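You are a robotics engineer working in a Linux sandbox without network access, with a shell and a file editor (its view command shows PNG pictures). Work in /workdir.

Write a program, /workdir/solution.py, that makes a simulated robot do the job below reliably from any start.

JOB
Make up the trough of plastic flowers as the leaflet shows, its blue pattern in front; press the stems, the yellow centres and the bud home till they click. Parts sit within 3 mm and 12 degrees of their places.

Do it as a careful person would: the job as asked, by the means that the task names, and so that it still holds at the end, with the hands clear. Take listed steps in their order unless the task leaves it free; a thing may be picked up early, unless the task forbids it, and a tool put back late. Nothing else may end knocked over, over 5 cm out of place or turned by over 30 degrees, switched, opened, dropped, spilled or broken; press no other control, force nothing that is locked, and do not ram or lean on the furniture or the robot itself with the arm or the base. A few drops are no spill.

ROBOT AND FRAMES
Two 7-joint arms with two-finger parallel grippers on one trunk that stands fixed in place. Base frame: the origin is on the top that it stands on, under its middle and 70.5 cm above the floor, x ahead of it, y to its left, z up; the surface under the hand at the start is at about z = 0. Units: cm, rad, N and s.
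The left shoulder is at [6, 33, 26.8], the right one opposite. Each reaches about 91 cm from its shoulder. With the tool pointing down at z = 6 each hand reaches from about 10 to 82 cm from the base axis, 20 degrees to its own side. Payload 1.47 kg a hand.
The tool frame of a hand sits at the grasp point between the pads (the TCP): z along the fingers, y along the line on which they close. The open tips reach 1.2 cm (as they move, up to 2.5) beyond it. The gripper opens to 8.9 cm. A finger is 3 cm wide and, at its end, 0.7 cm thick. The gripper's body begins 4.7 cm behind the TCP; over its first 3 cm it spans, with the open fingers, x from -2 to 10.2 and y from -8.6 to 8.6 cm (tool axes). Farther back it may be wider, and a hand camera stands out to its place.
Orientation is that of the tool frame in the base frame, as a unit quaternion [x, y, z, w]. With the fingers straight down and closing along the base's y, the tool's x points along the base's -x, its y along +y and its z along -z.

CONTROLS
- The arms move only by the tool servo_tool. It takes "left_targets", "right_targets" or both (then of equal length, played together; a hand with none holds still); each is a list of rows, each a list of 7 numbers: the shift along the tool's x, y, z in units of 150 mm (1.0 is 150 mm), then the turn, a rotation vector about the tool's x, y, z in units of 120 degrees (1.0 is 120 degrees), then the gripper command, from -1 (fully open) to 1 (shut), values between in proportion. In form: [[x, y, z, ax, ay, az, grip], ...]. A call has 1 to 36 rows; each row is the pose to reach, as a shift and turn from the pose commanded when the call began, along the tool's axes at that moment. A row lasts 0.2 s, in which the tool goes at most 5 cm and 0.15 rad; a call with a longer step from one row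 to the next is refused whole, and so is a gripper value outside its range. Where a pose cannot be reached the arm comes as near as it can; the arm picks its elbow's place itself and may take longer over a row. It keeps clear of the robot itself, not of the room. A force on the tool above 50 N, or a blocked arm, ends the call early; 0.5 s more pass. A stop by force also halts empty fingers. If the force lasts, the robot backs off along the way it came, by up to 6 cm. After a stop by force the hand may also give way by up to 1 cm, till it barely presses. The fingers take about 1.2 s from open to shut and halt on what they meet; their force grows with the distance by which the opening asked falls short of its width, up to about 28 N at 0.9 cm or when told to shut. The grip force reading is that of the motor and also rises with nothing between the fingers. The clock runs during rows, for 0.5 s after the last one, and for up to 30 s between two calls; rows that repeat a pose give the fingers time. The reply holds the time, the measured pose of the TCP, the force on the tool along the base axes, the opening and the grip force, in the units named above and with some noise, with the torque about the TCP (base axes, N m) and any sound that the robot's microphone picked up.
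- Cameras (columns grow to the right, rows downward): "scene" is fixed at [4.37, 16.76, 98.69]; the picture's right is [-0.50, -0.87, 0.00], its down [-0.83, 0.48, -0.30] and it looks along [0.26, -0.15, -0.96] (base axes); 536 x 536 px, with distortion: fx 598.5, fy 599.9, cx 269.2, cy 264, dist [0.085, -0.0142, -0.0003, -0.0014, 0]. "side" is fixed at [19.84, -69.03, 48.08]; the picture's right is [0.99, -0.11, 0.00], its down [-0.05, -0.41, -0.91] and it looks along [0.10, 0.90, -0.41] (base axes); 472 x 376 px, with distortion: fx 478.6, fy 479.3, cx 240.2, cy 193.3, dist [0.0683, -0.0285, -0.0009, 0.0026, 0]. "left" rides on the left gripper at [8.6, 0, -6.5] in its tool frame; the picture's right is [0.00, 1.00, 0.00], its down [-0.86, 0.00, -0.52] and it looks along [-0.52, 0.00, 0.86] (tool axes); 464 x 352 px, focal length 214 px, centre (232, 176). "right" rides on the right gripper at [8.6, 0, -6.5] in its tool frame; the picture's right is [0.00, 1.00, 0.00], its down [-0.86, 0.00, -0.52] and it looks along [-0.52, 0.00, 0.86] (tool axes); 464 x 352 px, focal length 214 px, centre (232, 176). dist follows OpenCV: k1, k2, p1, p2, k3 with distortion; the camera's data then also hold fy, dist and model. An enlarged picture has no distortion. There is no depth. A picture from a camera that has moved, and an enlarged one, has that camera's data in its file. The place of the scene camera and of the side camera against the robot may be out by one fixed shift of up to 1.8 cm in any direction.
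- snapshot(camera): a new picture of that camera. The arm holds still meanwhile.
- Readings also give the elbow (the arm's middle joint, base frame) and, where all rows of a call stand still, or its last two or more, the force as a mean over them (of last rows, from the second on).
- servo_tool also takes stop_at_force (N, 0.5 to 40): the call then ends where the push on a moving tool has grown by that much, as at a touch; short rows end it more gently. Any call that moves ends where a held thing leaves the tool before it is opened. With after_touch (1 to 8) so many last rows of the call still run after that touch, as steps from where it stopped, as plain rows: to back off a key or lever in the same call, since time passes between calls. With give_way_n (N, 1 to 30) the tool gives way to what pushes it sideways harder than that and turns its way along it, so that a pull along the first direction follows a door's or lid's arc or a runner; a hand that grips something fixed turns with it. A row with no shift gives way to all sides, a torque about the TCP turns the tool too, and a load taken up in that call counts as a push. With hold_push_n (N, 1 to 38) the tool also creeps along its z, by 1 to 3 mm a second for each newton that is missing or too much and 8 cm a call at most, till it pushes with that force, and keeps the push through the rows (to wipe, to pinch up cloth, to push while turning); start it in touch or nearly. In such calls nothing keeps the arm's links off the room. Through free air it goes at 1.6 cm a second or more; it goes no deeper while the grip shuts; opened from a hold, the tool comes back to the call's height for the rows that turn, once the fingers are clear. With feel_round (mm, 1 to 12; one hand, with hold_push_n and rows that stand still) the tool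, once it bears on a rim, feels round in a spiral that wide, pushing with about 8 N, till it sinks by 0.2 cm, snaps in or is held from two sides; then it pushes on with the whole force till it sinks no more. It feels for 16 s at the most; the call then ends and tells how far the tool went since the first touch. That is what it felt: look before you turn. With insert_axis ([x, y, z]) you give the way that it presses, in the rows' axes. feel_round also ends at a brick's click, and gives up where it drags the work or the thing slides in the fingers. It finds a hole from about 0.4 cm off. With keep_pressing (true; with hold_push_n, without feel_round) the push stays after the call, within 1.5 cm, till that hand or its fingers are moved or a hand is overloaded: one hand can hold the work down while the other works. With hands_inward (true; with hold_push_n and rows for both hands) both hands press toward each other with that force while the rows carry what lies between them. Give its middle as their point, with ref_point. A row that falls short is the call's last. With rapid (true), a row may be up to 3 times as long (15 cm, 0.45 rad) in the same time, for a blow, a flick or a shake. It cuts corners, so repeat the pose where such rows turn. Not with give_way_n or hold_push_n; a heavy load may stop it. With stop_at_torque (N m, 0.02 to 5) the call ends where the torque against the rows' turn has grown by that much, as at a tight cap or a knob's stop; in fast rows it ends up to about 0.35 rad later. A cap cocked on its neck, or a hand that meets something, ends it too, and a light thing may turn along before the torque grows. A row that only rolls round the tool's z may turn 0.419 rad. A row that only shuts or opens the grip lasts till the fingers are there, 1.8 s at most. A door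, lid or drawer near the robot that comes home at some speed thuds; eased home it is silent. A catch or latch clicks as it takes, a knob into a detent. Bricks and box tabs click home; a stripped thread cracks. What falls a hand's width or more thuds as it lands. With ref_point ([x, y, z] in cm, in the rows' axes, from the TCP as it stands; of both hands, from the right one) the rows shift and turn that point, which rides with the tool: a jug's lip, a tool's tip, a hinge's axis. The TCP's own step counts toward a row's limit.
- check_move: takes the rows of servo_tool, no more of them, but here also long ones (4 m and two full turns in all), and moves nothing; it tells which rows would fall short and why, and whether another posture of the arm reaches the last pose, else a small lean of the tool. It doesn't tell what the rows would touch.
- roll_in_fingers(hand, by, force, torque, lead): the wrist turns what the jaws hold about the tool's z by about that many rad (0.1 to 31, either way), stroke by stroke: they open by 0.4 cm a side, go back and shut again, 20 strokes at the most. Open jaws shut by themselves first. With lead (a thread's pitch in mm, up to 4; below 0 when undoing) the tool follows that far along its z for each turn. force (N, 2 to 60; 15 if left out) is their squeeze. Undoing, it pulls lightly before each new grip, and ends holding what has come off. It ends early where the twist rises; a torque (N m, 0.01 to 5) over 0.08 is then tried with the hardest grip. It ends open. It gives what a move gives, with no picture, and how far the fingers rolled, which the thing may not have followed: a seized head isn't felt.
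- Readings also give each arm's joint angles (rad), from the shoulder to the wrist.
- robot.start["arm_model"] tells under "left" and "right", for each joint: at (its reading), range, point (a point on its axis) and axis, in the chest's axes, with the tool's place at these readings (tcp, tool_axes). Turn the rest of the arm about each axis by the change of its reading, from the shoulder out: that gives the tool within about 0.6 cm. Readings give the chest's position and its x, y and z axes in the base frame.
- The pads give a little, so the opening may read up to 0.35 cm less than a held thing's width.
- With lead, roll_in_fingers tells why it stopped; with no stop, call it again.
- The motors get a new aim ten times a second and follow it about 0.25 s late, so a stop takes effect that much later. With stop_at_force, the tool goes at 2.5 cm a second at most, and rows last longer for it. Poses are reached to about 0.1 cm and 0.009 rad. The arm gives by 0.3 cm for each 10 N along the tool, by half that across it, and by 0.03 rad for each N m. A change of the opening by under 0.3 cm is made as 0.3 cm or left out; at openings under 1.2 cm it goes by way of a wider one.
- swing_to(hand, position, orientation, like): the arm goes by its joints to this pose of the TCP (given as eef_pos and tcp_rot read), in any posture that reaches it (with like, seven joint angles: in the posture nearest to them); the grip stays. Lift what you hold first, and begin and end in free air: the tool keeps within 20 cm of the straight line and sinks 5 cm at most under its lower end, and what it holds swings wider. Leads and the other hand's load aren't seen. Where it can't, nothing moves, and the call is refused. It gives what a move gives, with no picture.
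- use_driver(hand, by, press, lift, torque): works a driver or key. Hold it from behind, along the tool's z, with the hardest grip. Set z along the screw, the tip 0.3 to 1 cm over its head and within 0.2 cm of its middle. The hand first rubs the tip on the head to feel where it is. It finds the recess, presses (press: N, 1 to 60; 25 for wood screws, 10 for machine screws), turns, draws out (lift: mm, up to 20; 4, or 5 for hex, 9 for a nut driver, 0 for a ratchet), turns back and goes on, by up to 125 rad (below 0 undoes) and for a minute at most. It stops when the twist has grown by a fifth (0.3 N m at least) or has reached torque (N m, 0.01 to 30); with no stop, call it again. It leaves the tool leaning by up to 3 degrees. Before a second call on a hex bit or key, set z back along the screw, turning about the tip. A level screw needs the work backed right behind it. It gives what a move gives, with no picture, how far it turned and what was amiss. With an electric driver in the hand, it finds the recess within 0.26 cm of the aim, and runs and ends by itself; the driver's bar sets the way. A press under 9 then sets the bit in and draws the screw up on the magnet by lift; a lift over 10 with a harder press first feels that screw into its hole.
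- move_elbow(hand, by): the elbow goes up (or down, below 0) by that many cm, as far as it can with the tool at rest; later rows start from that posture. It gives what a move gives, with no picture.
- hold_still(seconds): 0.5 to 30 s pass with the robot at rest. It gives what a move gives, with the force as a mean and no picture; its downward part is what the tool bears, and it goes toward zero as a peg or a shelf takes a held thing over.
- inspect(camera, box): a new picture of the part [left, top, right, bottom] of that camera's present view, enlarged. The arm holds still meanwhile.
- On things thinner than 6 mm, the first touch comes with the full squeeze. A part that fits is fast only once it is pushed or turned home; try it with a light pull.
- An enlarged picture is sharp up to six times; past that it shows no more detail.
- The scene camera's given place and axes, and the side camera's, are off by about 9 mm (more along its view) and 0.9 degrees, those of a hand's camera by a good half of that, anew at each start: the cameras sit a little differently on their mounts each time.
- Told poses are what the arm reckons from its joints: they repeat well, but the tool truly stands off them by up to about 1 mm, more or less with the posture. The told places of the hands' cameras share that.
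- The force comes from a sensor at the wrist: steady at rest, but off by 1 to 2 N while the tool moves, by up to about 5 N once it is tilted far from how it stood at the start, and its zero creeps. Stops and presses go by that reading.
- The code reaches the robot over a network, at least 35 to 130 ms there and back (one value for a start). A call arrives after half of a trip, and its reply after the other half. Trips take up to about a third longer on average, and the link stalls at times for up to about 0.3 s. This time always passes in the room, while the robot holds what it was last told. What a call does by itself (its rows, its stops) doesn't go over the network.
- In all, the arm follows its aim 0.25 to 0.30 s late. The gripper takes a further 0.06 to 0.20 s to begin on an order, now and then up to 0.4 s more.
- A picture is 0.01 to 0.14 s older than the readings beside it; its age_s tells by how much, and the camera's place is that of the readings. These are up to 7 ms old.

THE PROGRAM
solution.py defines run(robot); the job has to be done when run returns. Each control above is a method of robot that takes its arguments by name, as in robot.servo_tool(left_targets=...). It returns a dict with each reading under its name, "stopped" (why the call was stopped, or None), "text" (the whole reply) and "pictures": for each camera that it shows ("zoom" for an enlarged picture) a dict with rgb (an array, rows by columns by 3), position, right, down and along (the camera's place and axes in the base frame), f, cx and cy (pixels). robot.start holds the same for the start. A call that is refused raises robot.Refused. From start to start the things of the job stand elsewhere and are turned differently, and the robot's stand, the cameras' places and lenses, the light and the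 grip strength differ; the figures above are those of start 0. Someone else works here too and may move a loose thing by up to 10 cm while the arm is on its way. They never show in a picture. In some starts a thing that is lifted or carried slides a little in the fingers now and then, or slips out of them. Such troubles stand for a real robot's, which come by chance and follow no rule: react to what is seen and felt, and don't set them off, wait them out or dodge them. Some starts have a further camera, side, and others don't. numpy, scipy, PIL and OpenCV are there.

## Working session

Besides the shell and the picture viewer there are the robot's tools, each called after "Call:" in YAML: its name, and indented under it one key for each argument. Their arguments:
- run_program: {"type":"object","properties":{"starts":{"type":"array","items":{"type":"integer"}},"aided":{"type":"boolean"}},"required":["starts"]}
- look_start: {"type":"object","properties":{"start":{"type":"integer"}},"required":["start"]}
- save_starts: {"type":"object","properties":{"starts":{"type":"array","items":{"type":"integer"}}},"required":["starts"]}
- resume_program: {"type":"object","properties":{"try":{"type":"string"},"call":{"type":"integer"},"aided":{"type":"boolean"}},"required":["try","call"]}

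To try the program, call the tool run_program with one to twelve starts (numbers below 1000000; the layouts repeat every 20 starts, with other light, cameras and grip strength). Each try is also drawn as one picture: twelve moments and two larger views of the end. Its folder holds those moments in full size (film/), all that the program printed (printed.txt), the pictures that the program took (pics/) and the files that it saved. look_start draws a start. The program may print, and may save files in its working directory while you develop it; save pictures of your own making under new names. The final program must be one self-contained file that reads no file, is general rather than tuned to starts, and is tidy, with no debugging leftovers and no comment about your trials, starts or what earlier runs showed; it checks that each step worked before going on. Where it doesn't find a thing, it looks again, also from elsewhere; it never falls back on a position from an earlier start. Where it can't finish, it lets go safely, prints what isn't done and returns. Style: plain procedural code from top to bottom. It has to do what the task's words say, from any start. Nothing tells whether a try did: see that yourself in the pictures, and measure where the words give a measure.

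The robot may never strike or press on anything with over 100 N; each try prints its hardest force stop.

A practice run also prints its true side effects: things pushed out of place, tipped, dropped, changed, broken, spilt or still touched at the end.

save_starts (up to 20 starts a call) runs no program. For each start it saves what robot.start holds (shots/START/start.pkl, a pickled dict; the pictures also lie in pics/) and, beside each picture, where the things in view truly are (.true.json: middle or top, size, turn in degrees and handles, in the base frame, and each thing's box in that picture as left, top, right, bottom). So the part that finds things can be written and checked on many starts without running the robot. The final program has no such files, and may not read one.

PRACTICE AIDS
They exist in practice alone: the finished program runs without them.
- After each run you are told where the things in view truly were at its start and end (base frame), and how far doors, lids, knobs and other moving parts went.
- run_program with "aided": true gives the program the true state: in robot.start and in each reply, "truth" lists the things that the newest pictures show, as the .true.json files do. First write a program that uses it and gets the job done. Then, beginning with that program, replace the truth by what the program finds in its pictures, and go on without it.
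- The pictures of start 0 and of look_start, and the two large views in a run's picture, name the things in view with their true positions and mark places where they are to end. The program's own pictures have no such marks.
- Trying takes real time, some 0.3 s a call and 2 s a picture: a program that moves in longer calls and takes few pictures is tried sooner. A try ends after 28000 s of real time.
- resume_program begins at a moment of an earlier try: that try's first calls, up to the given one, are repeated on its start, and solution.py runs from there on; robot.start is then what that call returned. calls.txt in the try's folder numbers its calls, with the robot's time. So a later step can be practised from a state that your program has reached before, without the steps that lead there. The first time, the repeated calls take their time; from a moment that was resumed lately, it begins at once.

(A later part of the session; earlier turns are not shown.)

```bash
cd /workdir; cat src/70_handle.py
```

```text
# ---------------------------------------------------------------- close looks

def move_things(things, old, new):
    step = new @ inv(old)
    for thing in things:
        thing['pose'] = step @ thing['pose']


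def vantages(hand, points, colour, ignored):
    """Two shifts of the hand from which its camera sees the points well and from different sides."""
    start, load = tool(hand), ARMS[hand]['load']
    around, middle = surroundings(hand, all_but()), points.mean(0)
    across = unit(start[:3, 1] * [1, 1, 0])
    shifts = np.array([a * across + b * np.cross(across, UP) + c * UP for a, b, c in product(range(-9, 10, 3), range(-12, 13, 4), (0, 3, 7))])
    shifts = shifts[hand_room([shifted(start, by) for by in shifts], carried_balls(hand), around, 1.5) > 1.2]
    things = [thing for thing in all_but(*ignored) if np.linalg.norm(middle_of(thing) - middle) < 28]
    others, twins = points_of(things), points_of([thing for thing in things if thing['colour'] == colour])
    held = np.zeros((0, 3)) if load is None else carry(start @ load['grasp'], SHAPES[load['kind']]['cloud'])
    scores, sights = [], []
    for by in shifts:
        view = view_from(hand, shifted(start, by))
        lens = eye(view)[:3, 3]
        seen = in_sight(view, points, np.vstack([others, held + by, lens + 0.4 * (twins - lens)])) & within(view, pixels(view, points)[0], 25)
        scores.append(seen.mean() - 0.012 * abs(np.linalg.norm(middle - lens) - 13) - 0.006 * np.linalg.norm(by))
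        sights.append(unit(middle - lens))
    pairs = sorted(combinations(np.argsort(scores)[-60:], 2),
                   key=lambda pair: -sum(scores[k] for k in pair) - 1.2 * min(np.linalg.norm(sights[pair[0]] - sights[pair[1]]), 0.55))
    free = cache(lambda k: can_glide(hand, [shifted(start, shifts[k]), start], around))
    return next(([shifts[k] for k in pair] for pair in pairs if all(map(free, pair))), [np.zeros(3)])


def look_round(hand, points, colour, ignored=(), margin=1.2, watched=None):
    """Enlarged views of the points from two sides; the hand comes back to where it was."""
    start, views = tool(hand), []
    watched = points if watched is None else watched
    for by in vantages(hand, watched[::len(watched) // 60 + 1], colour, ignored):
        if views and not can_glide(hand, [shifted(start, by)], surroundings(hand, all_but())):
            glide(hand, start, pace=2)
        glide(hand, shifted(start, by), pace=2)
        check_grip(hand)
        views.append(look(hand, points, margin))
    glide(hand, start, pace=2)
    return views


def go_over(thing):
    """Bring a hand to hang near a thing, from where its camera can look at it; returns the hand."""
    middle, choices = middle_of(thing), []
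    inward = unit((NOW['bench'][:3, 3] - middle) * [1, 1, 0])
    arounds = {hand: surroundings(hand, all_but(), parked=True) for hand in HANDS}
    for hand, (aside, rise), yaw in product(HANDS, ((0, 8), (5, 8), (0, 14), (9, 12), (10, 22)), range(0, 360, 30)):
        pose = shifted(downward(yaw), middle + aside * inward + rise * UP)
        if hand_room([pose], carried_balls(hand), arounds[hand])[0] > IN_THE_CLEAR:
            cost = min([99, *best_postures(hand, [pose], arounds[hand])[1]]) + NOW['chance'].uniform(0, NOW['whim'])
            choices.append((cost + (aside + rise) / 2 + 3 * is_parked(hand), hand, pose))
    for _, hand, pose in sorted(choices, key=lambda choice: choice[0])[:3]:
        if go_to(hand, [pose], None if ARMS[hand]['load'] else 6):
            return hand
    raise Trouble(f"no hand can get over the {thing['colour']} {thing['kind']}")


def examine(hand, thing):
    """Measure a loose part closely where it was last seen, and make sure that it is still there."""
    kind, colour, form = thing['kind'], thing['colour'], SHAPES[thing['kind']]
    points = points_of([thing])[:-1]
    points = points[points[:, 2] > ground(points) - 0.1]
    views = look_round(hand, points, colour, [thing])
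    blind, others = without(views, colour, thing)
    if kind in RODS and tilt(thing['pose']) < 20:
        pose, share = fit(form, colour, thing['pose'], blind, others, doubt=(0.3, 0.3, 0.2, 2, 2, 15), reaches=(0.5, 0.3, 0.2, 0.12, 0.08))
    elif points[:, 2].min() > BOARD_TOP + SOIL + 1:
        pose, share = fit(form, colour, thing['pose'], views, others, doubt=(0.2, 0.2, 0.2, 5, 5, 15), reaches=NEAR, any_edge=True)
    else:
        pose, share = settled(kind, colour, thing['pose'], blind, others)
        if share < 0.85 or kind == 'centre':
            pose, share = max((pose, share), identify([kind], colour, middle_of(thing), blind, others)[1:], key=lambda result: result[1])
    note('examine', thing, pose, share, blind)
    if share < 0.6:
        forget(thing)
        raise Trouble(f'the {colour} {kind} is not where it was')
    thing.update(pose=pose, examined=True)


def sits_well(hand, thing):
    """Look at a part that has been put in its place, and tell whether it is well within the leaflet's limits."""
    kind, colour, hole = thing['kind'], thing['colour'], thing['hole']
    goal, entry = seat(kind, hole)
    views, others = look_round(hand, points_of([thing])[:-1], colour, [thing]), points_of(all_but(thing))
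    pose, share = on_stem(kind, colour, hole, views, others, [0], [0])
    if share < 0.8:
        other, found = on_stem(kind, colour, hole, views, others, np.arange(0, entry + 0.6, 0.5), range(0, SHAPES[kind]['period'], 15))
        pose, share = (other, found) if found > share + 0.08 else (pose, share)
    note('examine', thing, pose, share, views)
    if share < 0.5:
        forget(thing)
        raise Lost(f'the {colour} {kind} is not in its place')
    off = inv(goal) @ pose
    note('seat', dict(thing, pose=pose), goal)
    well = abs(off[2, 3]) < 0.3 + 0.2 * (kind in CLICKING) and tilt(off) < 10 and abs(wrapped(heading(off), SHAPES[kind]['period'])) < 9
    thing['pose'] = goal if well else pose
    return well


def measure_holes(hand, hole):
    """Bring the trough's pose up to date from the rings round its empty holes, above all this one."""
    trough = the_trough()
    guess, empty = trough['pose'], [k for k in range(len(HOLES)) if not seated(k)]
    ring = level_grid(carry(guess, HOLES[hole])[:2], (1.1, 1.1), 0.55, guess[2, 3] + SOIL + 0.4).reshape(-1, 3)
    views = look_round(hand, carry(guess, HOLES[empty]), None, margin=2.8, watched=ring)
    seen = [(view, k, spot) for view in views for k, spot in ring_spots(view, guess) if k in empty]
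    if hole not in [k for _, k, _ in seen]:
        raise Trouble('the hole in the trough was not found')

    def misses(x):
        pose = nudged(guess, np.r_[x[:3], 0, 0, x[3]])
        gaps = [(pixels(view, carry(pose, HOLES[k]))[0] - spot) / view['f'] * (1500 if k == hole else 400) for view, k, spot in seen]
        return np.r_[np.ravel(gaps), x / [2, 2, 0.1, 0.02]]

    solved = least_squares(misses, np.zeros(4), loss='soft_l1')
    note('holes', trough, nudged(guess, np.r_[solved.x[:3], 0, 0, solved.x[3]]), abs(solved.fun).max(), views)
    move_things([trough, *seated()], guess, nudged(guess, np.r_[solved.x[:2], 0, 0, 0, solved.x[3]]))


def measure_pin(hand, hole):
    """Bring the pose of this hole's stem, and of what is on it, up to date from the pin at its top."""
    stem = seated(hole)[0]
    form = SHAPES[stem['kind']]
    top = frame(form['height'] * UP)
    pin = carry(stem['pose'] @ top, np.linspace(0, -2, 12)[:, None] * UP)
    views, others = without(look_round(hand, pin, 'green', [stem], margin=2.2), 'green', stem)
    pose, share = fit(form, 'green', stem['pose'], views, others, doubt=(0.3, 0.3, 0.15, 0.2, 0.2, 0.01), pivot=top,
                      reaches=(0.5, 0.3, 0.2, 0.12, 0.08))
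    note('pin', stem, pose, share, views)
    if share < 0.4:
        raise Trouble('the top of the stem was not found')
    move_things(seated(hole), np.eye(4), frame(((pose - stem['pose']) @ top)[:3, 3] * [1, 1, 0]))


def held_shapes(hand):
    """The held part's shape, which the grip squashes a little if it is a leaf; and the same with only those edges that tell how it sits.

    Of a stem, the pin is in the fingers' shade, and the long edges look the same however far it has slid.
    """
    load = ARMS[hand]['load']
    kind, form = load['kind'], SHAPES[load['kind']]
    squash = np.clip(opening(hand) / load['width'], 0.7, 1) if kind == 'leaf' else 1
    points = carry(inv(load['taken']) @ frame(axes=np.diag([1, squash, 1])) @ load['taken'], form['points'])
    ends = form['points'][form['edges'], 2] * (kind in RODS)
    lit = ends.min(1) < GRIPS[kind][0]
    return [dict(form, points=points, edges=form['edges'][keep], beside=form['beside'][keep]) for keep in (lit, lit & (np.ptp(ends, axis=1) < 0.6))]


def measure_grasp(hand):
    """See how the part sits in the fingers now. It may have slid down or swivelled."""
    check_grip(hand)
    load = ARMS[hand]['load']
    kind, colour, taken = load['kind'], load['colour'], load['taken']
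    (form, telling), rod, down = held_shapes(hand), kind in RODS, -tool(hand)[2, :3] * [1, 0, 1]
    pivot = inv(taken) @ frame(carry(taken, GRIPS[kind][0] * UP)) @ turned('y', np.degrees(np.arctan2(down[0], down[2])))
    manner = {} if rod else dict(stretch=0.02, any_edge=True)

    def seen(guesses, doubt):
        """The best fit, its share of the outline that is in sight, and its share of all the outline."""
        view = look(hand, np.vstack([carry(tool(hand) @ guess, form['points']) for guess in guesses]))
        blind, fits = in_tool(blind_to(view, [thing for thing in all_but() if thing['colour'] == colour])), []
        for guess in guesses:
            swivel_shows = not rod or in_sight(blind, carry(guess, form['points'][form['points'][:, 2] < 0.1])).mean() > 0.7
            pose = fit(form, colour, guess, [blind], doubt=np.multiply(doubt, [1, 1, 1, 1, 1 if swivel_shows else 0.03, 1]),
                       pivot=pivot, reaches=(0.7, 0.5) * rod + NEAR[rod:], **manner)[0]
            fits.append([pose] + [fit(telling, colour, pose, [each], doubt=[0.001] * 6, reaches=NEAR[-2:], **manner)[1] for each in (blind, in_tool(view))])
        best = max(fits, key=lambda result: result[2])
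        note('grasp', dict(load, pose=load['grasp']), best[0], best[1], [blind], form, best[2])
        return best

    sideways = 0.03 if kind in CLICKING else 0.1
    grasp, share, whole = seen([taken], (0.03, sideways, 0.1, 0.5, 3, 3) if rod else (0.01, sideways, 0.1, 0.5, 0.3, 8))
    if share < (0.75 if rod else 0.85) or rod and apart(grasp, taken)[0] > 0.25:
        drops = np.arange(-1.4, 6, 0.7) if kind in RODS[:3] else np.arange(0, 0.9 if rod else 1.7, 0.4)
        slides = product(drops, (0, -7, 7) if rod else (0, -15, 15, -30, 30, -50, 50))
        other = seen([taken @ pivot @ frame(drop * UP) @ turned('y', swivel) @ inv(pivot) for drop, swivel in slides],
                     (0.1, sideways, 0.3, 0.5, 4 if rod else 10, 8))
        if other[2] > whole + (0.12 if rod else 0.07) and other[1] > 0.75:
            grasp, share, load['taken'] = other[0], other[1], other[0]
    if share < (0.25 if rod else 0.5):
        raise Trouble(f'the {colour} {kind} is not in the fingers as it should be')
    load['grasp'] = grasp if share > (0.5 if rod else 0.7) else taken
    if rod:
        load['taken'] = load['grasp']


def measure_ring(hand, hole):
    """See the hole from just over it, past the held stem, so that the camera's errors are the same for both."""
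    trough = the_trough()
    ring = carry(trough['pose'], HOLES[hole])
    view = look(hand, ring[None], 2.8)
    for k, spot in ring_spots(view, trough['pose']):
        ray = eye(view)[:3, :3] @ np.r_[(spot - view['centre']) / view['f'], 1]
        seen = eye(view)[:3, 3] + ray * (ring[2] - eye(view)[2, 3]) / ray[2]
        if k == hole and np.linalg.norm(seen - ring) < 0.8:
            note('ring', seen - ring)
            move_things([trough, *seated()], frame(ring), frame(seen))


# ---------------------------------------------------------------- picking up and putting in place

def rise_clear(hand):
    """Go straight up till the hand and what it holds are in the clear."""
    rises = np.arange(0, 21.)
    room = hand_room([shifted(tool(hand), rise * UP) for rise in rises], carried_balls(hand), surroundings(hand, all_but()), IN_THE_CLEAR)
    rise = rises[room.argmax()]
    if rise:
        slide(hand, min(rise, 2) * UP, pace=0.5, stop_at_force=15)
    if rise > 2:
        slide(hand, (rise - 2) * UP, pace=1.0)


def hover(hand, poses, gap=None):
    """Go to the first of the poses that lead to a stance. A stance that the robot then declines is left out of later plans."""
    reached = go_to(hand, poses, gap)
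    if not reached:
        NOW['shunned'][roughly(hand, poses[-1])] += 99
    return reached


def pick_up(plan, goal):
    """Take a part as planned, or as a close look at it shows to be better; returns the plan that was followed."""
    thing, near = plan['thing'], None
    for _ in range(6):
        hand, hold, (pose, *way) = plan['hand'], plan['hold'], plan['way']
        if (hand == near and apart(tool(hand), way[-1])[1] < 35 and can_glide(hand, way[-1:], surroundings(hand, all_but()), 0.6)
                and in_reach(hand, [*way[::-1], pose])):
            break
        near = hand if hover(hand, [*way[::-1], pose], hold['open']) else None
        if near and thing['kind'] == 'trough':
            measure_holes(hand, 1)
        elif near:
            examine(hand, thing)
        plan = choose_plan(thing, goal, near)
        if not plan:
            raise Trouble(f"there is no hold for the {thing['colour']} {thing['kind']}")
    else:
        raise Trouble(f"no hold for the {thing['kind']} could be settled on")
    ARMS[hand]['gap'] = hold['open']
    glide(hand, way[-1], pace=2, rest=2)
    for stop, pace in [(stop, 0.5) for stop in way[:-1]] + [(shifted(pose, min(1, way[0][2, 3] - pose[2, 3]) * UP), 0.5), (pose, 0.2)]:
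        if glide(hand, stop, pace=pace, stop_at_force=5)['stopped'] and apart(tool(hand), pose)[0] > 0.25:
            NOW['shunned'][roughly(hand, pose)] += 8
            raise Trouble(f"the fingers met something on their way to the {thing['kind']}")
    if apart(tool(hand), pose)[0] > 0.4:
        NOW['shunned'][roughly(hand, pose)] += 99
        raise Trouble(f"the {hand} hand fell short of the {thing['kind']}")
    set_gap(hand, 0 if thing['kind'] in CLICKING else hold['width'] - 0.55)
    for firm in (4, 2):
        if NOW['read'][hand + '_grasp_force'] <= firm and ARMS[hand]['gap']:
            set_gap(hand, ARMS[hand]['gap'] - 0.35)
    if in_trough(thing):
        doubt_flowers()
    grasp = centred(thing['kind'], inv(tool(hand)) @ thing['pose'])[0]
    note('grip', hand, plan, thing)
    thing.update(grasp=grasp, taken=grasp, handy=False, examined=False, width=hold['width'], open=hold['open'])
    ARMS[hand]['load'] = thing
    for stop in way:
        glide(hand, stop, pace=0.5, stop_at_force=15)
    (check_grip if thing['kind'] == 'trough' else measure_grasp)(hand)
    rise_clear(hand)
    return plan


def carry_over(hand, options):
    """Bring what the hand holds to hang over the best of these stances, and return that stance."""
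    load, around = ARMS[hand]['load'], surroundings(hand, all_but())
    for _ in range(4):
        way = best_stance(hand, load, options, around, {})[1]
        if not way:
            break
        poses = [shifted(way[0], rise * UP) for rise in np.arange(0, way[1][2, 3] - way[0][2, 3] + 4.1)]
        if hover(hand, [poses[hand_room(poses, carried_balls(hand), around, IN_THE_CLEAR).argmax()], *way[::-1]]):
            return way[0]
    raise Trouble(f"the {load['kind']} cannot be brought to its place in this hold")


def let_go(hand):
    """Open as far as there is room for, up to the opening that went round the part."""
    load, around = ARMS[hand]['load'], surroundings(hand, all_but())
    gaps = np.linspace(load['open'], load['width'] + LET_GO, 4)
    load['pose'] = tool(hand) @ load['grasp']
    set_gap(hand, next((gap for gap in gaps if hand_room([tool(hand)], hand_balls(gap), around)[0] > 0.2), gaps[-1]))
    ARMS[hand]['load'] = None


def put_down(hand, goal=None):
    """Put what the hand holds at the goal; with none, on a free spot, upright if the hold allows."""
    load, around = ARMS[hand]['load'], surroundings(hand, all_but())
    kind = load['kind']
    pose = carry_over(hand, resting_stances(load, free_spots(load), around) if goal is None else seating_stances(load, goal, around, 0))
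    glide(hand, shifted(pose, UP), pace=0.5, stop_at_force=4)
    glide(hand, shifted(pose, -0.1 * UP), pace=0.1, stop_at_force=2.5)
    check_grip(hand)
    if tool(hand)[2, 3] - pose[2, 3] > 0.7:
        raise Trouble(f'something is in the way where the {kind} was to be put down')
    let_go(hand)
    if goal is not None:
        load['pose'] = goal
    elif tilt(load['pose']) < (45 if kind in CLICKING else 100):
        load['pose'] = resting(kind, frame(load['pose'][:3, 3]) @ turned('z', heading(load['pose'])))
    note('down', hand, load)
    rise_clear(hand)


def thread(hand, final, entry, pokes):
    """Lower the held part over its pin or into its hole, which it meets at the height entry above the final pose.

    Where it catches, it is lifted a little and tried again slightly aside. Returns whether it is so far on that it finds its own way.
    """
    kind, along = ARMS[hand]['load']['kind'], unit(np.cross(final[:3, 1], UP))
    height, well_on = entry + 0.5, entry - (PIN + 0.9 if kind == 'leaf' else 1.0)
    for a, b in pokes:
        aim = shifted(final, (0.14 if height > entry else 0.07) * (a * along + b * np.cross(along, UP)))
        glide(hand, shifted(aim, height * UP), pace=0.5, stop_at_force=5, rest=2)
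        for depth, pace, push in ((max(height - 1.3, 0), 0.1, 4.5 if kind in CLICKING else 3), (0, 0.25, 7 if kind in CLICKING else 3)):
            if tool(hand)[2, 3] - final[2, 3] > depth + 0.1 and glide(hand, shifted(aim, depth * UP), pace=pace, stop_at_force=push)['stopped']:
                break
        left = tool(hand)[2, 3] - final[2, 3]
        note('thread', hand, (a, b), left, entry, aim)
        if left < np.clip(entry - 0.4, 0.15, 0.35) or (left if kind in RODS else max(left, height - 0.5)) < well_on or not gripping(hand):
            return True
        height = left + 0.5
        slide(hand, 0.5 * UP)
    return False


def push_home(hand):
    """Push straight down in short steps, against the arm's sideways give, till there is a click; returns whether there was."""
    start, before, clicks = tool(hand), force(hand)[2], NOW['clicks']
    for steps in range(16):
        if NOW['clicks'] > clicks or force(hand)[2] - before > HARDEST_PUSH or start[2, 3] - tool(hand)[2, 3] > 1.0:
            break
        slide(hand, (start - tool(hand))[:3, 3] * [0.8, 0.8, 0] - 0.28 * UP)
    note('push', hand, start, before, steps, NOW['clicks'] > clicks)
    for _ in range(3):
        if force(hand)[2] - before > 4:
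            slide(hand, (start - tool(hand))[:3, 3] * [1, 1, 0] + 0.055 * (force(hand)[2] - before) * UP)
    return NOW['clicks'] > clicks


def press(thing):
    """Press a stem, a centre or the bud with the shut finger tips till it clicks, or has thrice not given way any further."""
    head = frame(-SHAPES['centre']['height'] * UP)
    top = frame(carry(thing['pose'], SHAPES[thing['kind']]['height'] * UP)) @ head
    hold = dict(kind='centre', grasp=frame(tip_reach(0) * UP) @ inv(downward(0)) @ head, width=0.3, open=0.3)
    plans = []
    for hand in HANDS:
        around = surroundings(hand, all_but(thing), parked=True)
        cost, way = best_stance(hand, hold, taking_stances(hold, top, around), around, {})
        plans.append((cost + 4 * is_parked(hand), hand, way))
    _, hand, way = min(plans, key=lambda plan: plan[0])
    if not way:
        raise Trouble(f"no hand can get on top of the {thing['kind']}")
    pose = way[0]
    if not hover(hand, [shifted(pose, 3 * UP), pose], 0):
        raise Trouble(f"the {hand} hand cannot get on top of the {thing['kind']}")
    for rise, pace in ((0.9, 0.5), (-1.0, 0.15)):
        if glide(hand, shifted(pose, rise * UP), pace=pace, stop_at_force=3)['stopped']:
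            break
    touch = tool(hand)[2, 3] - pose[2, 3]
    note('touch', round(touch, 2), force(hand))
    if -0.6 < touch < (FOOT_DEPTH if thing['kind'] in RODS else 0.6):
        thing['presses'] += touch < 0.3
        thing['home'] = push_home(hand) or thing['presses'] > 2
    slide(hand, 4 * UP, pace=1.0)
    if touch <= -0.6:
        forget(thing)
        raise Lost(f"the {thing['kind']} is not in its place")
    if not thing['home']:
        raise Trouble(f"the {thing['kind']} has not clicked home")
    thing['pose'] = seat(thing['kind'], thing['hole'])[0]
```

```bash
cd /workdir; cat src/80_job.py
```

```text
# ---------------------------------------------------------------- the job

# Where to try a part that does not go on: steps aside from its aim.
POKES = ((0, 0), (1, 0), (-1, 0), (0, 1), (0, -1), (1, 1), (-1, -1), (1, -1), (-1, 1), (2, 0), (-2, 0))
MOST_FAILURES = 7


def holding_hand():
    return next((hand for hand in HANDS if ARMS[hand]['load'] is not None), None)


def line_up(hand, hole):
    """Bring the held part in line with its seat; returns the tool's final pose, and how far above that the part meets its hole or pin."""
    load = ARMS[hand]['load']
    goal, entry = seat(load['kind'], hole)
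    options = seating_stances(load, goal, surroundings(hand, all_but()), GRIPS[load['kind']][4] + 0.3)
    options = [(cost + apart(pose, tool(hand))[1] / 3, pose) for cost, pose in options if apart(pose, tool(hand))[1] < 25]
    if not options:
        raise Trouble(f"the {load['kind']} has turned in the fingers")
    final = min(options, key=lambda option: option[0])[1]
    entry -= (final @ load['grasp'])[2, 3] - goal[2, 3]
    glide(hand, shifted(final, max(tool(hand)[2, 3] - final[2, 3], entry + 1.2) * UP), pace=1.0)
    return final, entry


def lower_on(hand, hole):
    """Measure the part and its hole or pin, and thread it. A stem swivels where it catches, so it is aimed anew for each try."""
    kind = ARMS[hand]['load']['kind']
    (measure_holes if kind in RODS else measure_pin)(hand, hole)
    measure_grasp(hand)
    final, entry = line_up(hand, hole)
    for pokes in [[poke] for poke in POKES[:1] + POKES[:5]] if kind in RODS else [POKES]:
        for height in (AIMING, 1.5) if kind in RODS else ():
            glide(hand, shifted(final, (entry + height) * UP), pace=0.5, stop_at_force=5)
            if height == AIMING:
                measure_ring(hand, hole)
            measure_grasp(hand)
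            final, entry = line_up(hand, hole)
        if thread(hand, final, entry, pokes):
            return
    raise Trouble(f'the {kind} does not go on')


def put_on(hand, hole):
    """Put what the hand holds in its seat and let go. A part that slips out over its seat is looked for there first."""
    load = ARMS[hand]['load']
    kind = load['kind']
    carry_over(hand, seating_stances(load, seat(kind, hole)[0], surroundings(hand, all_but()), GRIPS[kind][4] + 0.3))
    clicks = NOW['clicks']
    try:
        lower_on(hand, hole)
        let_go(hand)
    except Lost:
        THINGS.append(load)
    load.update(hole=hole, pose=seat(kind, hole)[0], presses=0, home=kind in CLICKING and NOW['clicks'] > clicks, done=False)
    rise_clear(hand)


def plans_for(parts, goal):
    """Plans to bring each of these parts toward the goal. If there are none, the parts are looked at closely first."""
    plans = [plan for plan in (choose_plan(thing, goal) for thing in parts) if plan]
    for thing in parts:
        if not plans and not thing.get('examined'):
            thing['examined'] = True
            examine(go_over(thing), thing)
            plans = [plan for plan in [choose_plan(thing, goal)] if plan]
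    return plans


def fetch(kind, colour, hole):
    """Pick up such a part and return the hand; or, if no hold suits the part's seat, put it on a free spot for a better one."""
    goal = seat(kind, hole)[0]
    plans = plans_for([thing for thing in loose_parts() if (thing['kind'], thing['colour']) == (kind, colour)], goal)
    if not plans:
        raise Trouble(f'no {colour} {kind} is in sight and within reach')
    # A part that lies high is in the way, and goes first.
    plan = pick_up(min(plans, key=lambda plan: plan['cost'] - 4 * middle_of(plan['thing'])[2]), goal)
    if not plan['direct']:
        put_down(plan['hand'])
    return holding_hand()


def bring_out(thing):
    """Move a part to a free spot while that can be done: a centre, to stand it up; any part that the flowers would put out of reach."""
    turn = max(k for k, line in enumerate(LEAFLET) if line[0] == thing['kind'])
    gone = [kind for kind, _, _ in LEAFLET[:turn] if kind != thing['kind']]
    while not thing.get('handy') and thing.setdefault('moves', 0) < 4:
        plans = plans_for([thing], None) if thing['kind'] == 'centre' and tilt(thing['pose']) > 30 else []
        if not plans or tilt(plans[0]['put'][0] @ plans[0]['hold']['grasp']) > 45:
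            then = [other for other in all_but(thing) if 'hole' in other or other['kind'] not in gone] + still_to_come(LEAFLET[:turn])
            thing['handy'] = bool(choose_plan(thing, None, others=then))
            plans = [] if thing['handy'] else plans or plans_for([thing], None)
        if not plans:
            return
        thing['moves'] += 1
        hand = pick_up(plans[0], None)['hand']
        put_down(hand)
        examine(hand, thing)


def fit_part(kind, colour, hole):
    """Do one line of the leaflet, or what is left of it. A part that sits badly counts as loose again, if a hand can get it."""
    hand = None
    if not in_place(kind, hole):
        hand = holding_hand() or fetch(kind, colour, hole)
        if not hand:
            return
        put_on(hand, hole)
    thing = in_place(kind, hole)
    if kind not in RODS and not sits_well(hand or go_over(thing), thing):
        if choose_plan(thing, None):
            del thing['hole']
            raise Trouble(f'the {colour} {kind} does not sit as it should')
        print(f'The {colour} {kind} of hole {hole + 1} may not sit as it should, and no hand can get at it.')
    if kind in CLICKING and not thing['home']:
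        press(thing)
    thing['done'] = True


def take_stock():
    """Look over the whole bench anew: drop what is no longer where it was, and search for what is missing."""
    views = []
    for hand in HANDS[::-1]:
        places = go_to_lookouts(hand)
        if ARMS[hand]['load'] is None:
            set_gap(hand, WIDEST)
        for x, y in places:
            glide(hand, lookout(hand, x, y))
            views.append(look(hand, half_of_bench(hand, x), 0))
    trough = the_trough()
    pose, score = find_trough(views, points_of(seated()))
    pose = min((pose, pose @ turned('z', 180)), key=lambda twin: apart(twin, trough['pose'])[1])
    note('trough', pose[:3, 3], heading(pose), score, trough['pose'][:3, 3])
    if score > 13 and np.dot(apart(pose, trough['pose']), [1, 0.15]) > 0.9:
        move_things([trough, *seated()], trough['pose'], pose)
    for thing in loose_parts():
        blind, others = without(views, thing['colour'], thing)
        share = fit(SHAPES[thing['kind']], thing['colour'], thing['pose'], blind, others, doubt=(0.1, 0.1, 0.1, 3, 3, 3), reaches=(0.3, 0.2))[1]
        if share < 0.35:
            note('gone', thing['kind'], thing['colour'], share)
            forget(thing)
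    known = len(THINGS)
    find_rods(views)
    find_parts(views)
    note('found', [(thing['kind'], thing['colour'], middle_of(thing), round(tilt(thing['pose']))) for thing in THINGS[known:]], missing())


def recover(line, failures):
    """Get clear after a setback and look the bench over. A part that is wanted stays in the hand for a second try."""
    for hand in HANDS:
        with suppress(Lost):
            check_grip(hand)
        rise_clear(hand)
    load = ARMS[holding_hand()]['load'] if holding_hand() else None
    keep = load and (load['kind'], load['colour']) == line[:2] and not in_place(line[0], line[2]) and (load['kind'] in RODS or failures % 2)
    if not keep or failures > 2:
        take_stock()
    if load and not keep:
        put_down(holding_hand())


def is_done(line):
    thing = in_place(line[0], line[2])
    return bool(thing and thing['done'])


def next_line(failures):
    """The first line of the leaflet that is not done, has not failed too often and has all that is under it done."""
    for k, line in enumerate(LEAFLET):
        if not is_done(line) and failures[line] < MOST_FAILURES and all(is_done(below) for below in LEAFLET[:k] if below[2] == line[2]):
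            return line
    return None


def follow_leaflet():
    """Work through the lines; after a setback, recover and take up the first line that is not done."""
    failures, rounds, upset = Counter(), Counter(), False
    while line := next_line(failures):
        rounds[line] += 1
        NOW['whim'] = 2. * max(failures[line] - 1, rounds[line] / 2 - 2, 0)
        try:
            if upset:
                recover(line, failures[line])
            upset = False
            if failures[line] < 3 and not holding_hand() and not in_place(line[0], line[2]):
                for thing in loose_parts():
                    if thing['kind'] not in RODS + line[:1]:
                        bring_out(thing)
            if next_line(failures) == line:
                fit_part(*line)
        except SETBACKS as trouble:
            note('TROUBLE', trouble)
            print(f'{line[1]} {line[0]}: {trouble}')
            failures[line] += 1
            upset = True
            if isinstance(trouble, Lost):
                doubt_flowers()
        failures[line] += rounds[line] > 2 * MOST_FAILURES


def face_trough():
    """Set the trough on the middle of the board with its blue pattern toward the robot, unless it stands about so."""
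    trough, usual = the_trough(), NOW['bench'] @ frame(BOARD_TOP * UP) @ turned('z', -90)
    if np.less(apart(trough['pose'], usual), (8, 20)).all():
        return
    others, rim = cKDTree(points_of(all_but(trough))), thinned(SHAPES['trough']['cloud'], 1)
    goal = max((shifted(usual, by) for by in level_grid((0, 0), (5, 5), 1, 0).reshape(-1, 3)),
               key=lambda pose: min(others.query(carry(pose, rim))[0].min(), 3) - 0.1 * apart(pose, usual)[0])
    plan = choose_plan(trough, goal)
    if not plan:
        raise Trouble('there is no hold for the trough')
    hand = pick_up(plan, goal)['hand']
    put_down(hand, goal)
    measure_holes(hand, 1)


def empty_hands():
    """Set down whatever is still held, on a free spot or else straight below."""
    for hand in HANDS:
        with suppress(*SETBACKS):
            check_grip(hand)
            rise_clear(hand)
            if ARMS[hand]['load'] is not None and ARMS[hand]['load']['kind'] != 'trough':
                put_down(hand)
        if ARMS[hand]['load'] is not None:
            for _ in range(5):
                if slide(hand, -10 * UP, pace=0.4, stop_at_force=3)['stopped']:
                    break
            let_go(hand)
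            slide(hand, 10 * UP, pace=1.0, stop_at_force=8)


def set_up():
    """Survey the bench and turn the trough to the front; anew, and from other places, if that fails."""
    for failures in range(5):
        NOW['whim'] = 2. * failures
        try:
            survey()
            if failures < 3:
                face_trough()
            break
        except SETBACKS as trouble:
            note('TROUBLE', trouble)
            print(f'setting up: {trouble}')
            empty_hands()
    else:
        raise Trouble('the things on the bench were not found')
    note('missing', missing())
    if missing():
        NOW['whim'] = 4.
        with suppress(*SETBACKS):
            take_stock()


def run(robot):
    for state in (NOW, ARMS, THINGS):
        state.clear()
    NOW.update(robot=robot, read=robot.start, settled=True, clicks=0, whim=0., shunned=Counter(), chance=np.random.default_rng(0))
    try:
        get_ready()
        set_up()
        follow_leaflet()
        empty_hands()
        for hand in HANDS:
            park(hand)
    except SETBACKS as trouble:
        print(f'Stopped: {trouble}.')
    for kind, colour, hole in LEAFLET:
        if not is_done((kind, colour, hole)):
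            print(f'Not done: the {colour} {kind} of hole {hole + 1}.')
```

```bash
cd /workdir; cat src/50_survey.py; cat dev/lib.py dev/tr.py dev/log.py dev/ed.py dev/mkx.sh dev/t11.py
```

```text
# ---------------------------------------------------------------- finding the bench and the trough

def level_grid(middle, half, step, height):
    x, y = np.meshgrid(*(m + step * np.arange(-round(h / step), round(h / step) + 1) for m, h in zip(middle, half)), indexing='ij')
    return np.stack([x, y, np.full(x.shape, float(height))], -1)


def votes(view, colour, grid, others=(), zones=()):
    """For each point of a grid: 1 where the view shows the colour, -1 where not, 0 where hidden."""
    return (2 * sample(likeness(view, colour), pixels(view, grid)[0]) - 1) * in_sight(view, grid, others, zones)


def best_match(grid, layers, reach, yaws):
    """The level pose at which patterns, functions of x and y, best match their maps of votes."""
    step = grid[1, 0, 0] - grid[0, 0, 0]
    patch = level_grid((0, 0), (reach, reach), step, 0)
    best = (-np.inf, None)
    for yaw in yaws:
        x, y, _ = np.moveaxis(carry(turned('z', -yaw), patch), -1, 0)
        score = sum(cv2.filter2D(found.astype(np.float32), -1, pattern(x, y).astype(np.float32), borderType=cv2.BORDER_CONSTANT)
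                    for found, pattern in layers) * step ** 2
        if score.max() > best[0]:
            best = score.max(), frame(grid.reshape(-1, 3)[score.argmax()]) @ turned('z', yaw)
    return best


def find_bench(views):
    """The bench frame, from the wooden board's outline."""
    grid = level_grid((38, 10), (40, 65), 0.7, BOARD_TOP)
    wood = sum(votes(view, 'wood', grid) + 0.5 * sum(votes(view, colour, grid) + in_sight(view, grid) for colour in COLOURS)
               for view in views)

    def board(x, y):
        out = np.maximum(abs(x - 3) - 14.5, abs(y) - 27)
        return np.where(out < 0, np.where(out > -3, 1, 0.3), np.where(out < 3, -1, 0))

    score, pose = best_match(grid, [(np.clip(wood, -1, 1), board)], 37, range(-20, 21, 2))
    if score < 350:
        raise Trouble('the board was not found')
    return shifted(pose, -BOARD_TOP * UP)


def find_trough(views, others=()):
    """The trough's pose to about half a centimetre, from its rim and the rings round its holes."""
    grid = level_grid(NOW['bench'][:2, 3], (28, 36), 0.25, BOARD_TOP + SOIL)
    zones = on_bench(FURNITURE)
    wood = sum(votes(view, 'wood', grid + 0.3 * UP, others, zones) for view in views) / len(views)
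    dark = sum(votes(view, 'dark', grid, others, zones) for view in views) / len(views)

    def rim(x, y):
        out = np.maximum(abs(x) - 10.58, abs(y) - 3.92)
        return np.where(abs(out) < 0.22, -1.0, 0) + np.where((out < -0.5) & (out > -1.4), 0.5, 0)

    def rings(x, y):
        near = np.min([np.hypot(x - a, y - b) for a, b, _ in HOLES], axis=0)
        return np.where(near < 0.7, 2.0, 0) - np.where((near > 1) & (near < 1.4), 1.0, 0)

    score, pose = best_match(grid, [(wood, rim), (dark, rings)], 12, range(0, 360, 3))
    return shifted(pose, -SOIL * UP), score


def ring_spots(view, trough):
    """For each empty hole that the view shows, its number and its place in the picture."""
    radius = np.linalg.norm(level_grid((0, 0), (1.1, 1.1), 0.02, 0), axis=2)
    pattern = np.interp(radius, [0.48, 0.56, 0.6, 0.66, 0.76, 0.84], [0.3, 0.75, 0.75, 0.45, 0.45, 1]).astype(np.float32)
    found = []
    for k, hole in enumerate(carry(trough, HOLES)):
        grid = level_grid(hole[:2], (2.6, 2.6), 0.02, hole[2])
        light = sample(view['smooth'].mean(2), pixels(view, grid)[0])
        light = np.clip(light, 0.3 * np.median(light), 1.15 * np.median(light))
        score = cv2.matchTemplate(light, pattern, cv2.TM_CCOEFF_NORMED)
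        middle = grid[55:-55, 55:-55].reshape(-1, 3)[score.argmax()]
        if score.max() > 0.85 and in_sight(view, level_grid(middle[:2], (1, 1), 1, hole[2])).all():
            found.append((k, pixels(view, middle)[0]))
    return found


def measure_mount(hand, ring_views, finger_views):
    """Find how the camera truly sits on the hand; returns the trough's pose as this hand sees it.

    The rings, seen from places that differ by shifts alone, tell how the camera is turned;
    its own finger pads tell how it is shifted.
    """
    arm = ARMS[hand]
    guess = find_trough(ring_views)[0]
    seen = [(view, k, spot) for view in ring_views for k, spot in ring_spots(view, guess)]
    if len(seen) < 8:
        raise Trouble('the holes of the trough were not found')
    shift = np.zeros(3)

    def misses(x):
        arm['mount'] = nudged(frame(shift), np.r_[0, 0, 0, x[:3]])
        trough = nudged(guess, x[3:])
        return np.r_[np.ravel([(pixels(view, carry(trough, HOLES[k]))[0] - spot) / view['f'] * 3000 for view, k, spot in seen]),
                     x[:3] / 0.01, x[6:8] / 0.003]

    least_squares(misses, np.zeros(9), loss='cauchy')
    brightest = dict(in_tool(finger_views[0]), smooth=np.max([view['smooth'] for view in finger_views], axis=0), maps={})
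    form = pads(brightest['gap'])
    pose, share = max((fit(form, 'dark', frame(depth * LENS[:3, 2]), [brightest], doubt=(2, 2, 2, 0.01, 0.01, 0.01),
                           reaches=(reach, reach, 0.5, 0.4, 0.3, 0.2, 0.1, 0.06), fingers=False)
                       for depth in np.linspace(-2.1, 2.1, 7) for reach in (0.6, 1.3)), key=lambda result: result[1])
    if share < 0.5:
        raise Trouble(f'the {hand} camera does not make out its fingers')
    shift = -pose[:3, 3] @ LENS[:3, :3]
    solved = least_squares(misses, np.zeros(9), loss='cauchy').x
    misses(solved)
    return nudged(guess, solved[3:])


def lookout(hand, x, y, height=38.):
    """The tool pose from which the camera looks down on this place of the bench."""
    axes = downward(205 if hand == 'left' else 170, 18)
    return shifted(axes, carry(NOW['bench'], [x, y, height]) - carry(axes, LENS[:3, 3]))


def half_of_bench(hand, x):
    """Corners of the patch that a hand's camera searches from the lookouts at this x."""
    y = 15 if hand == 'left' else -15
    return carry(NOW['bench'], [[x + a, y + b, 0] for a in (-13, 15) for b in (-18, 18)])


def go_to_lookouts(hand):
    """Bring the hand to the first of four lookouts over its half of the bench, and list them."""
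    park(HANDS[hand == 'left'])
    side = 1 if hand == 'left' else -1
    for aside, whim in product((0, 6, 12, 18), sorted({min(NOW['whim'], 4), 0}, reverse=True)):
        dx, dy = NOW['chance'].uniform(-1, 1, 2) * whim
        places = [(x + dx, side * (y + aside) + dy) for x, y in ((-9, 2), (-9, 15), (7, 15), (7, 2))]
        poses = [lookout(hand, x, y) for x, y in places]
        if len(best_postures(hand, poses, surroundings(hand, all_but()))[0]) and go_to(hand, poses):
            return places
    raise Trouble(f'the {hand} hand cannot get over the bench')


def get_ready():
    """Find the bench in the first pictures and lift the hands clear of it."""
    start = NOW['read']
    read_arms(start)
    for hand in HANDS:
        ARMS[hand]['cast'] = colour_cast(start['pictures'][hand]['rgb'])
        ARMS[hand]['view'] = as_view(start['pictures'][hand], hand)
    NOW['bench'] = find_bench([as_view(start['pictures']['scene'])] + [ARMS[hand]['view'] for hand in HANDS])
    NOW['unknown'] = [(frame([3, 0, 0]), (18, 27, 10)), (frame([13.5, 0, 0]), (5, 14, 22))]
    choose_parking()
    for hand in HANDS:
        slide(hand, 8 * UP, pace=2)


def survey():
    """Look the bench over with each hand, measuring its camera's seat on the way, and find the trough and the parts."""
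    views, wholes = [], []
    for hand in HANDS[::-1]:
        places = go_to_lookouts(hand)
        order('hold_still', seconds=0.5)
        picture = order('snapshot', camera=hand)['pictures'][hand]
        ARMS[hand]['cast'] = colour_cast(picture['rgb'])
        wholes.append(as_view(picture, hand))
        NOW['bench'] = find_bench(wholes)
        trough = find_trough(wholes)[0]
        set_gap(hand, 5)
        ring_views, finger_views = [], []
        for x, y in places:
            glide(hand, lookout(hand, x, y))
            views.append(look(hand, half_of_bench(hand, x), 0))
            ring_views.append(look(hand, carry(trough, HOLES), 4))
            finger_views.append(look(hand, carry(tool(hand), [[1.5, 3.5, 2.4], [1.5, -3.5, 2.4], [-1.5, 0, 2.4]]), 0.8))
        trough = measure_mount(hand, ring_views, finger_views)
    board = fit(SHAPES['board'], 'wood', NOW['bench'], views + wholes, doubt=(2, 2, 0.01, 0.01, 0.01, 3), reaches=(2, 1.5, 1, 0.6, 0.4))[0]
    NOW['bench'] = board
    THINGS[:] = [dict(kind='trough', colour='grey', pose=frame([*trough[:2, 3], BOARD_TOP]) @ turned('z', heading(trough)))]
    find_rods(views + wholes)
    place_rack()
    NOW['unknown'] = []
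    find_parts(views)
import sys,os,pickle,json,time
os.chdir('/workdir')
def load_src(*names):
    for n in names: exec(compile(open(f'src/{n}.py').read(),n,'exec'),globals())
import glob
load_src(*[os.path.basename(f)[:-3] for f in sorted(glob.glob('src/*.py'))])
np.set_printoptions(suppress=True,linewidth=200,precision=3)
CAL={'left':([-0.137,0.599,-0.192],[-0.289,0.195,-0.317]),'right':([-0.548,0.447,0.88],[-0.203,-0.086,-0.054])}
def setup(n=0):
    st=pickle.load(open(f'shots/{n}/start.pkl','rb'));NOW['read']=st;read_arms(st)
    for h in HANDS:
        ARMS[h]['cast']=colour_cast(st['pictures'][h]['rgb'])
        if n==0: ARMS[h]['mount']=frame(LENS[:3,:3].T@CAL[h][0],Rotation.from_rotvec(np.radians(CAL[h][1])).as_matrix())
    return st
def V(d):
    if 'rgb' not in d: d['rgb']=cv2.imdecode(d['jpg'],1)
    NOW['read']=d['read'];return as_view(d,d['hand'])
def draw(view,form,pose,colour=None,others=(),k=1.0,gam=0.8,text=''):
    im=(255*(np.clip(view['smooth'][:,:,::-1],0,255)/255)**gam).astype(np.uint8);im=cv2.resize(im,None,fx=k,fy=k,interpolation=cv2.INTER_CUBIC)
    pts=carry(pose,outline(view,form,pose,600)[0])
    if len(pts):
        fr=in_sight(view,pts,others)
        for u,f in zip(pixels(view,pts)[0],fr): cv2.circle(im,tuple(np.round(((u+.5)*k-.5)*8).astype(int).tolist()),4,(255,255,255) if f else (255,0,0),-1,cv2.LINE_AA,3)
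    cv2.putText(im,text,(3,14),0,0.5,(0,255,255),1)
    return im
def sheet(ims,cols,out='dev/v.png'):
    H=max(i.shape[0] for i in ims);W=max(i.shape[1] for i in ims)
    ims=[np.pad(i,((0,H-i.shape[0]),(0,W-i.shape[1]),(0,0))) for i in ims]
    while len(ims)%cols: ims.append(ims[0]*0)
    cv2.imwrite(out,np.vstack([np.hstack(ims[j:j+cols]) for j in range(0,len(ims),cols)]))
def ps(p): return f"{p[:3,3]} tilt {tilt(p):.1f} hd {heading(p):.1f}"
def truth(n):
    d={}
    for f in glob.glob(f'shots/{n}/pics/*.true.json'):
        for t in json.load(open(f))['things']: d[(t['name'],tuple(t['centre']))]=t
    return list(d.values())
def true_bench(n):
    t=[t for t in truth(n) if t['name']=='long green stem'][0]['centre'];return np.array([t[0]-13.5,t[1]+2.5])
def setup(n=0):
    st=pickle.load(open(f'shots/{n}/start.pkl','rb'));NOW['read']=st;read_arms(st);NOW['bench']=frame([*true_bench(n),0])
    for h in HANDS:
        ARMS[h]['cast']=colour_cast(st['pictures'][h]['rgb']);ARMS[h]['view']=as_view(st['pictures'][h],h)
        if n==0: ARMS[h]['mount']=frame(LENS[:3,:3].T@MIX[h][0],Rotation.from_rotvec(np.radians(MIX[h][1])).as_matrix())
    return st
MIX={'left':([-0.094,0.567,-0.048],[-0.402,0.253,-0.485]),'right':([-0.517,0.302,0.951],[-0.248,0.145,0.015])}
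def survey_log(n):
    setup(n%20);L=pickle.load(open(sorted(glob.glob(f'runs/01[789]_start{n}/log.pkl'))[-1],'rb'))
    for h in HANDS: ARMS[h]['mount'],ARMS[h]['cast']=L[-1][h]
    vs=[V(d) for d in L[:-1]];NOW['unknown']=[]
    return vs,[vs[k] for k in(1,4,6,8,12,15,17,19)]
DEBUG=1
def replay(run):
    """log of a run: returns (pictures, end); call at(entry) to restore the things"""
    d=run if '/' in str(run) else os.path.dirname(sorted(glob.glob(f'runs/*_start{run}/log.pkl'))[-1])
    n=int(d.split('start')[-1]);setup(n%20);L=pickle.load(open(d+'/log.pkl','rb'));E=L[-1]
    for h in HANDS: ARMS[h]['mount'],ARMS[h]['cast']=E['arms'][h]
    NOW.update(bench=E['bench'],unknown=[],clicks=0,whim=0.,chance=np.random.default_rng(0))
    NOW['shunned']=Counter();choose_parking()
    return L[:-1],E
def surroundings0(hand):
    import copy
    return surroundings(hand,[])
def at(L,e,count):
    THINGS[:]=[dict(t) for t in e['things']]
    for h in HANDS:
        ARMS[h]['load']=None
        if e['load'][h]: ARMS[h]['load']=next(t for t in THINGS if t['kind']==e['load'][h]['kind'] and np.allclose(t['pose'],e['load'][h]['pose']))
    return [V(d) for d in L[e['n']-count:e['n']]]
def note(*a): pass
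def calls(E,t0,t1): return [c for c in E['calls'] if t0<=c[2]['time']<=t1]
def things_at(E,t):
    e=([v for v in E['views'] if v['time']<=t] or E['views'][:1])[-1]
    THINGS[:]=[dict(x) for x in e['things']]
    for h in HANDS: ARMS[h]['load']=None
def tru(L,t,name=''):
    d=[d for d in L if d['read']['time']<=t and d.get('truth')][-1]
    return d['read']['time'],[(x['name'],x['centre'],x['yaw'],x['tilt']) for x in d['truth'] if name in x['name']]
import sys,glob,re
# tr.py run [before] : troubles with context
for d in sorted(glob.glob(f'/workdir/runs/{sys.argv[1]}_start*')):
    L=open(d+'/notes.txt').read().split('\n');n=int(sys.argv[2]) if len(sys.argv)>2 else 0
    print('==',d[-3:],L[-2][:60]);last=None
    for k,l in enumerate(L):
        if re.search('TROUBLE|REFUSED|TEXT|CHECK|thud|Error|crack',l):
            t=l.split(' ',1)[-1][:40]
            if t!=last:
                for m in L[max(k-n,0):k]: print('      ',m[:150])
                print(l[:200])
            last=t

import pickle,time
LOG=[];CALLS=[];_order=order
def order(control,**a):
    try: r=_order(control,**a)
    except Trouble as e:
        say('REFUSED',str(e)[:330],*([joints_now(a['hand']),np.array(a['like'])] if 'like' in a else []));raise
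    if 'left_eef_pos' in r: CALLS.append((control,a,{k:v for k,v in r.items() if k not in('pictures','truth','arm_model')}))
    extra=[l for l in r.get('text','').split('\n') if l and not l.startswith(('left_','right_','chest','time','left joints','right joints','heard','picture','zoom'))]
    if control=='swing_to' and (r['stopped'] or abs(joints_now(a['hand'])-a['like']).max()>0.25): say('SWING',r['stopped'],joints_now(a['hand']),np.array(a['like']))
    extra=[l for l in extra if 'hardest' not in l and 'so far' not in l]
    if control=='check_move' and 'short' in r['text']: say('CHECK',r['text'][:200],tool(list(a)[0][:-8])[:3,3])
    if control=='swing_to': NOW['swings']=NOW.get('swings',0)+1
    if control=='servo_tool' and extra and not (r['stopped'] and 'force' in r['stopped'] and 'stop_at_force' in a): say('TEXT',r['stopped'],str(extra)[:260])
    if any(l.startswith('heard') for l in r.get('text','').split('\n')): say([l for l in r['text'].split('\n') if l.startswith('heard')])
    if control in('snapshot','inspect'):
        d=dict(list(r['pictures'].values())[0] if control=='snapshot' else r['pictures']['zoom']);d['tag']=NOW.get('tag','');d['hand']=a['camera'];d['truth']=r.get('truth')
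        d['read']={k:v for k,v in NOW['read'].items() if k not in('pictures','text','truth','arm_model')}
        d['jpg']=cv2.imencode('.jpg',d.pop('rgb'),[1,97,cv2.IMWRITE_JPEG_SAMPLING_FACTOR,cv2.IMWRITE_JPEG_SAMPLING_FACTOR_444])[1];LOG.append(d)
    return r
def dump(): pickle.dump(LOG,open('log.pkl','wb'))
def attempt(f,*a,**k):
    try: f(*a,**k);return True
    except Trouble as e: print('FAIL',str(e)[:200])
def brief(tag,hand):
    r=NOW['read'];extra=[l for l in r['text'].split('\n') if l and not l.startswith(('left_','right_','chest','time','left joints','right joints','stopped in'))]
    print(tag,round(r['time'],1),np.array(r[hand+'_eef_pos']),'F',np.array(r[hand+'_contact_force']),'gap',round(r[hand+'_finger_gap'],2),r[hand+'_grasp_force'],(r['stopped'] or '')[:40],extra or '')
def watch(hand,P,dist,yaw,lean,up=-8.):
    R=downward(yaw,lean);a=np.radians(31.2+up);pose=shifted(R,np.array(P)-carry(R,[8.6,0,-6.5]+dist*np.array([-np.sin(a),0,np.cos(a)])))
    if hand_room([pose],carried_balls(hand),surroundings(hand,all_but()))[0]<1: raise Trouble('no room')
    go_to(hand,[pose])
np.set_printoptions(suppress=True,linewidth=200,precision=2)
NOTES=open('notes.txt','w') if __import__('os').getcwd()!='/workdir' else None
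VIEWS=[]
def say(*a): print(f"{NOW['read']['time']:.0f}",*a,file=NOTES,flush=True)
def _lean(P): return round(np.degrees(np.arctan2(P[2,0],-P[2,2])))
def _yaw(P): return round(np.degrees(np.arctan2(P[0,1],-P[1,1])))%360
def _shot(tag,views,form,pose,old):
    ims=[]
    for v in views:
        im=np.ascontiguousarray(np.clip(v['smooth'][:,:,::-1],0,255).astype(np.uint8))
        if 'blind' in v: im[::3,::3][v['blind'][::3,::3]>0]=(255,0,0)
        for u in pixels(v,carry(pose,outline(v,form,pose,160)[0]))[0]: cv2.circle(im,tuple(np.round(u*8).astype(int).tolist()),6,(255,255,255),-1,cv2.LINE_AA,3)
        cv2.putText(im,f"{NOW['read']['time']:.0f} {tag}",(3,14),0,0.5,(0,255,255),1);ims.append(im)
    for k,im in enumerate(ims): cv2.imwrite(f"n_{NOW['read']['time']:06.1f}_{tag.split()[0]}_{k}.jpg",im)
    VIEWS.append(dict(tag=tag,time=NOW['read']['time'],n=len(LOG),pose=pose,old=old,things=[{k:v for k,v in t.items()} for t in THINGS],load={h:ARMS[h]['load'] and dict(ARMS[h]['load']) for h in HANDS}))
def note(what,*a):
    if what in('examine','pin','holes','grasp'):
        t,pose,share,views=a[:4];tag=f"{what}-{t['kind']} s{share:.2f}"+(f" w{a[5]:.2f}" if len(a)>5 else '')
        if pose is None: say(tag);return
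        m=SHAPES[t['kind']]['middle'] if what!='pin' else SHAPES[t['kind']]['height']*UP
        if what=='grasp': m=0*m
        d=carry(pose,m)-carry(t['pose'],m);r=np.degrees(Rotation.from_matrix(pose[:3,:3]@t['pose'][:3,:3].T).as_rotvec())
        say(tag,carry(pose,m),'d',d,'r',r.round(0),f"T{tilt(pose):.0f}" if what=='examine' else f"gap {opening(views[0]['hand'])}" if what=='grasp' else '');_shot(tag,views,a[4] if len(a)>4 else SHAPES[t['kind']],pose,t['pose'])
    elif what=='grip':
        h,p,t=a;say('GRIP',t['kind'],t['colour'],h,f"c{p['cost']:.0f} lean {_lean(tool(h))} yaw {_yaw(tool(h))} w{p['hold']['width']:.2f} gap {opening(h)} F{NOW['read'][h+'_grasp_force']}",force(h),'off',(tool(h)-p['way'][0])[:3,3],'seat' if p['direct'] else 'stage')
    elif what=='thread':
        h,o,left,entry,aim=a;say('thread',o,f'left {left:.2f} entry {entry:.2f} lean {_lean(aim)} yaw {_yaw(aim)}','off',(tool(h)-aim)[:2,3],force(h))
    elif what=='push':
        h,s,b,n,c=a;say('push',n,c,force(h),(tool(h)-s)[:3,3])
    elif what=='down':
        h,t=a;say('down',t['pose'][:3,3],f'lean {_lean(tool(h))} yaw {_yaw(tool(h))}',force(h))
    elif what=='seat':
        t,g=a;o=inv(g)@t['pose'];say('SEAT',t['kind'],t['hole'],o[:3,3],f"T{tilt(o):.0f} spin {wrapped(heading(o),SHAPES[t['kind']]['period']):.0f}",t.get('home'))
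    elif what=='TROUBLE' and not isinstance(a[0],Trouble): say(what,__import__('traceback').format_exc()[-700:])
    else: say(what,*a)
def finish():
    LOG.append(dict(tag='end',arms={h:(ARMS[h]['mount'],ARMS[h].get('cast')) for h in HANDS},bench=NOW.get('bench'),views=VIEWS,things=THINGS,calls=CALLS));dump()
def sub(p,*pairs):
    p='/workdir/'+p;s=open(p).read()
    for a,b in zip(pairs[::2],pairs[1::2]):
        assert s.count(a)==1,(p,a,s.count(a));s=s.replace(a,b)
    open(p,'w').write(s)
def cut(p,a,b,new):
    p='/workdir/'+p;s=open(p).read();i=s.index(a);j=s.index(b,i+1) if b else len(s);open(p,'w').write(s[:i]+new+s[j:])
#!/bin/bash
cd /workdir; cat src/*.py dev/log.py dev/$1.py > solution.py; python -m py_compile solution.py
import traceback
_run=run
def run(robot):
    try: _run(robot);say('END swings',NOW.get('swings'))
    except Exception: say(traceback.format_exc()[-900:]);print(traceback.format_exc()[-300:])
    finally: finish()
```

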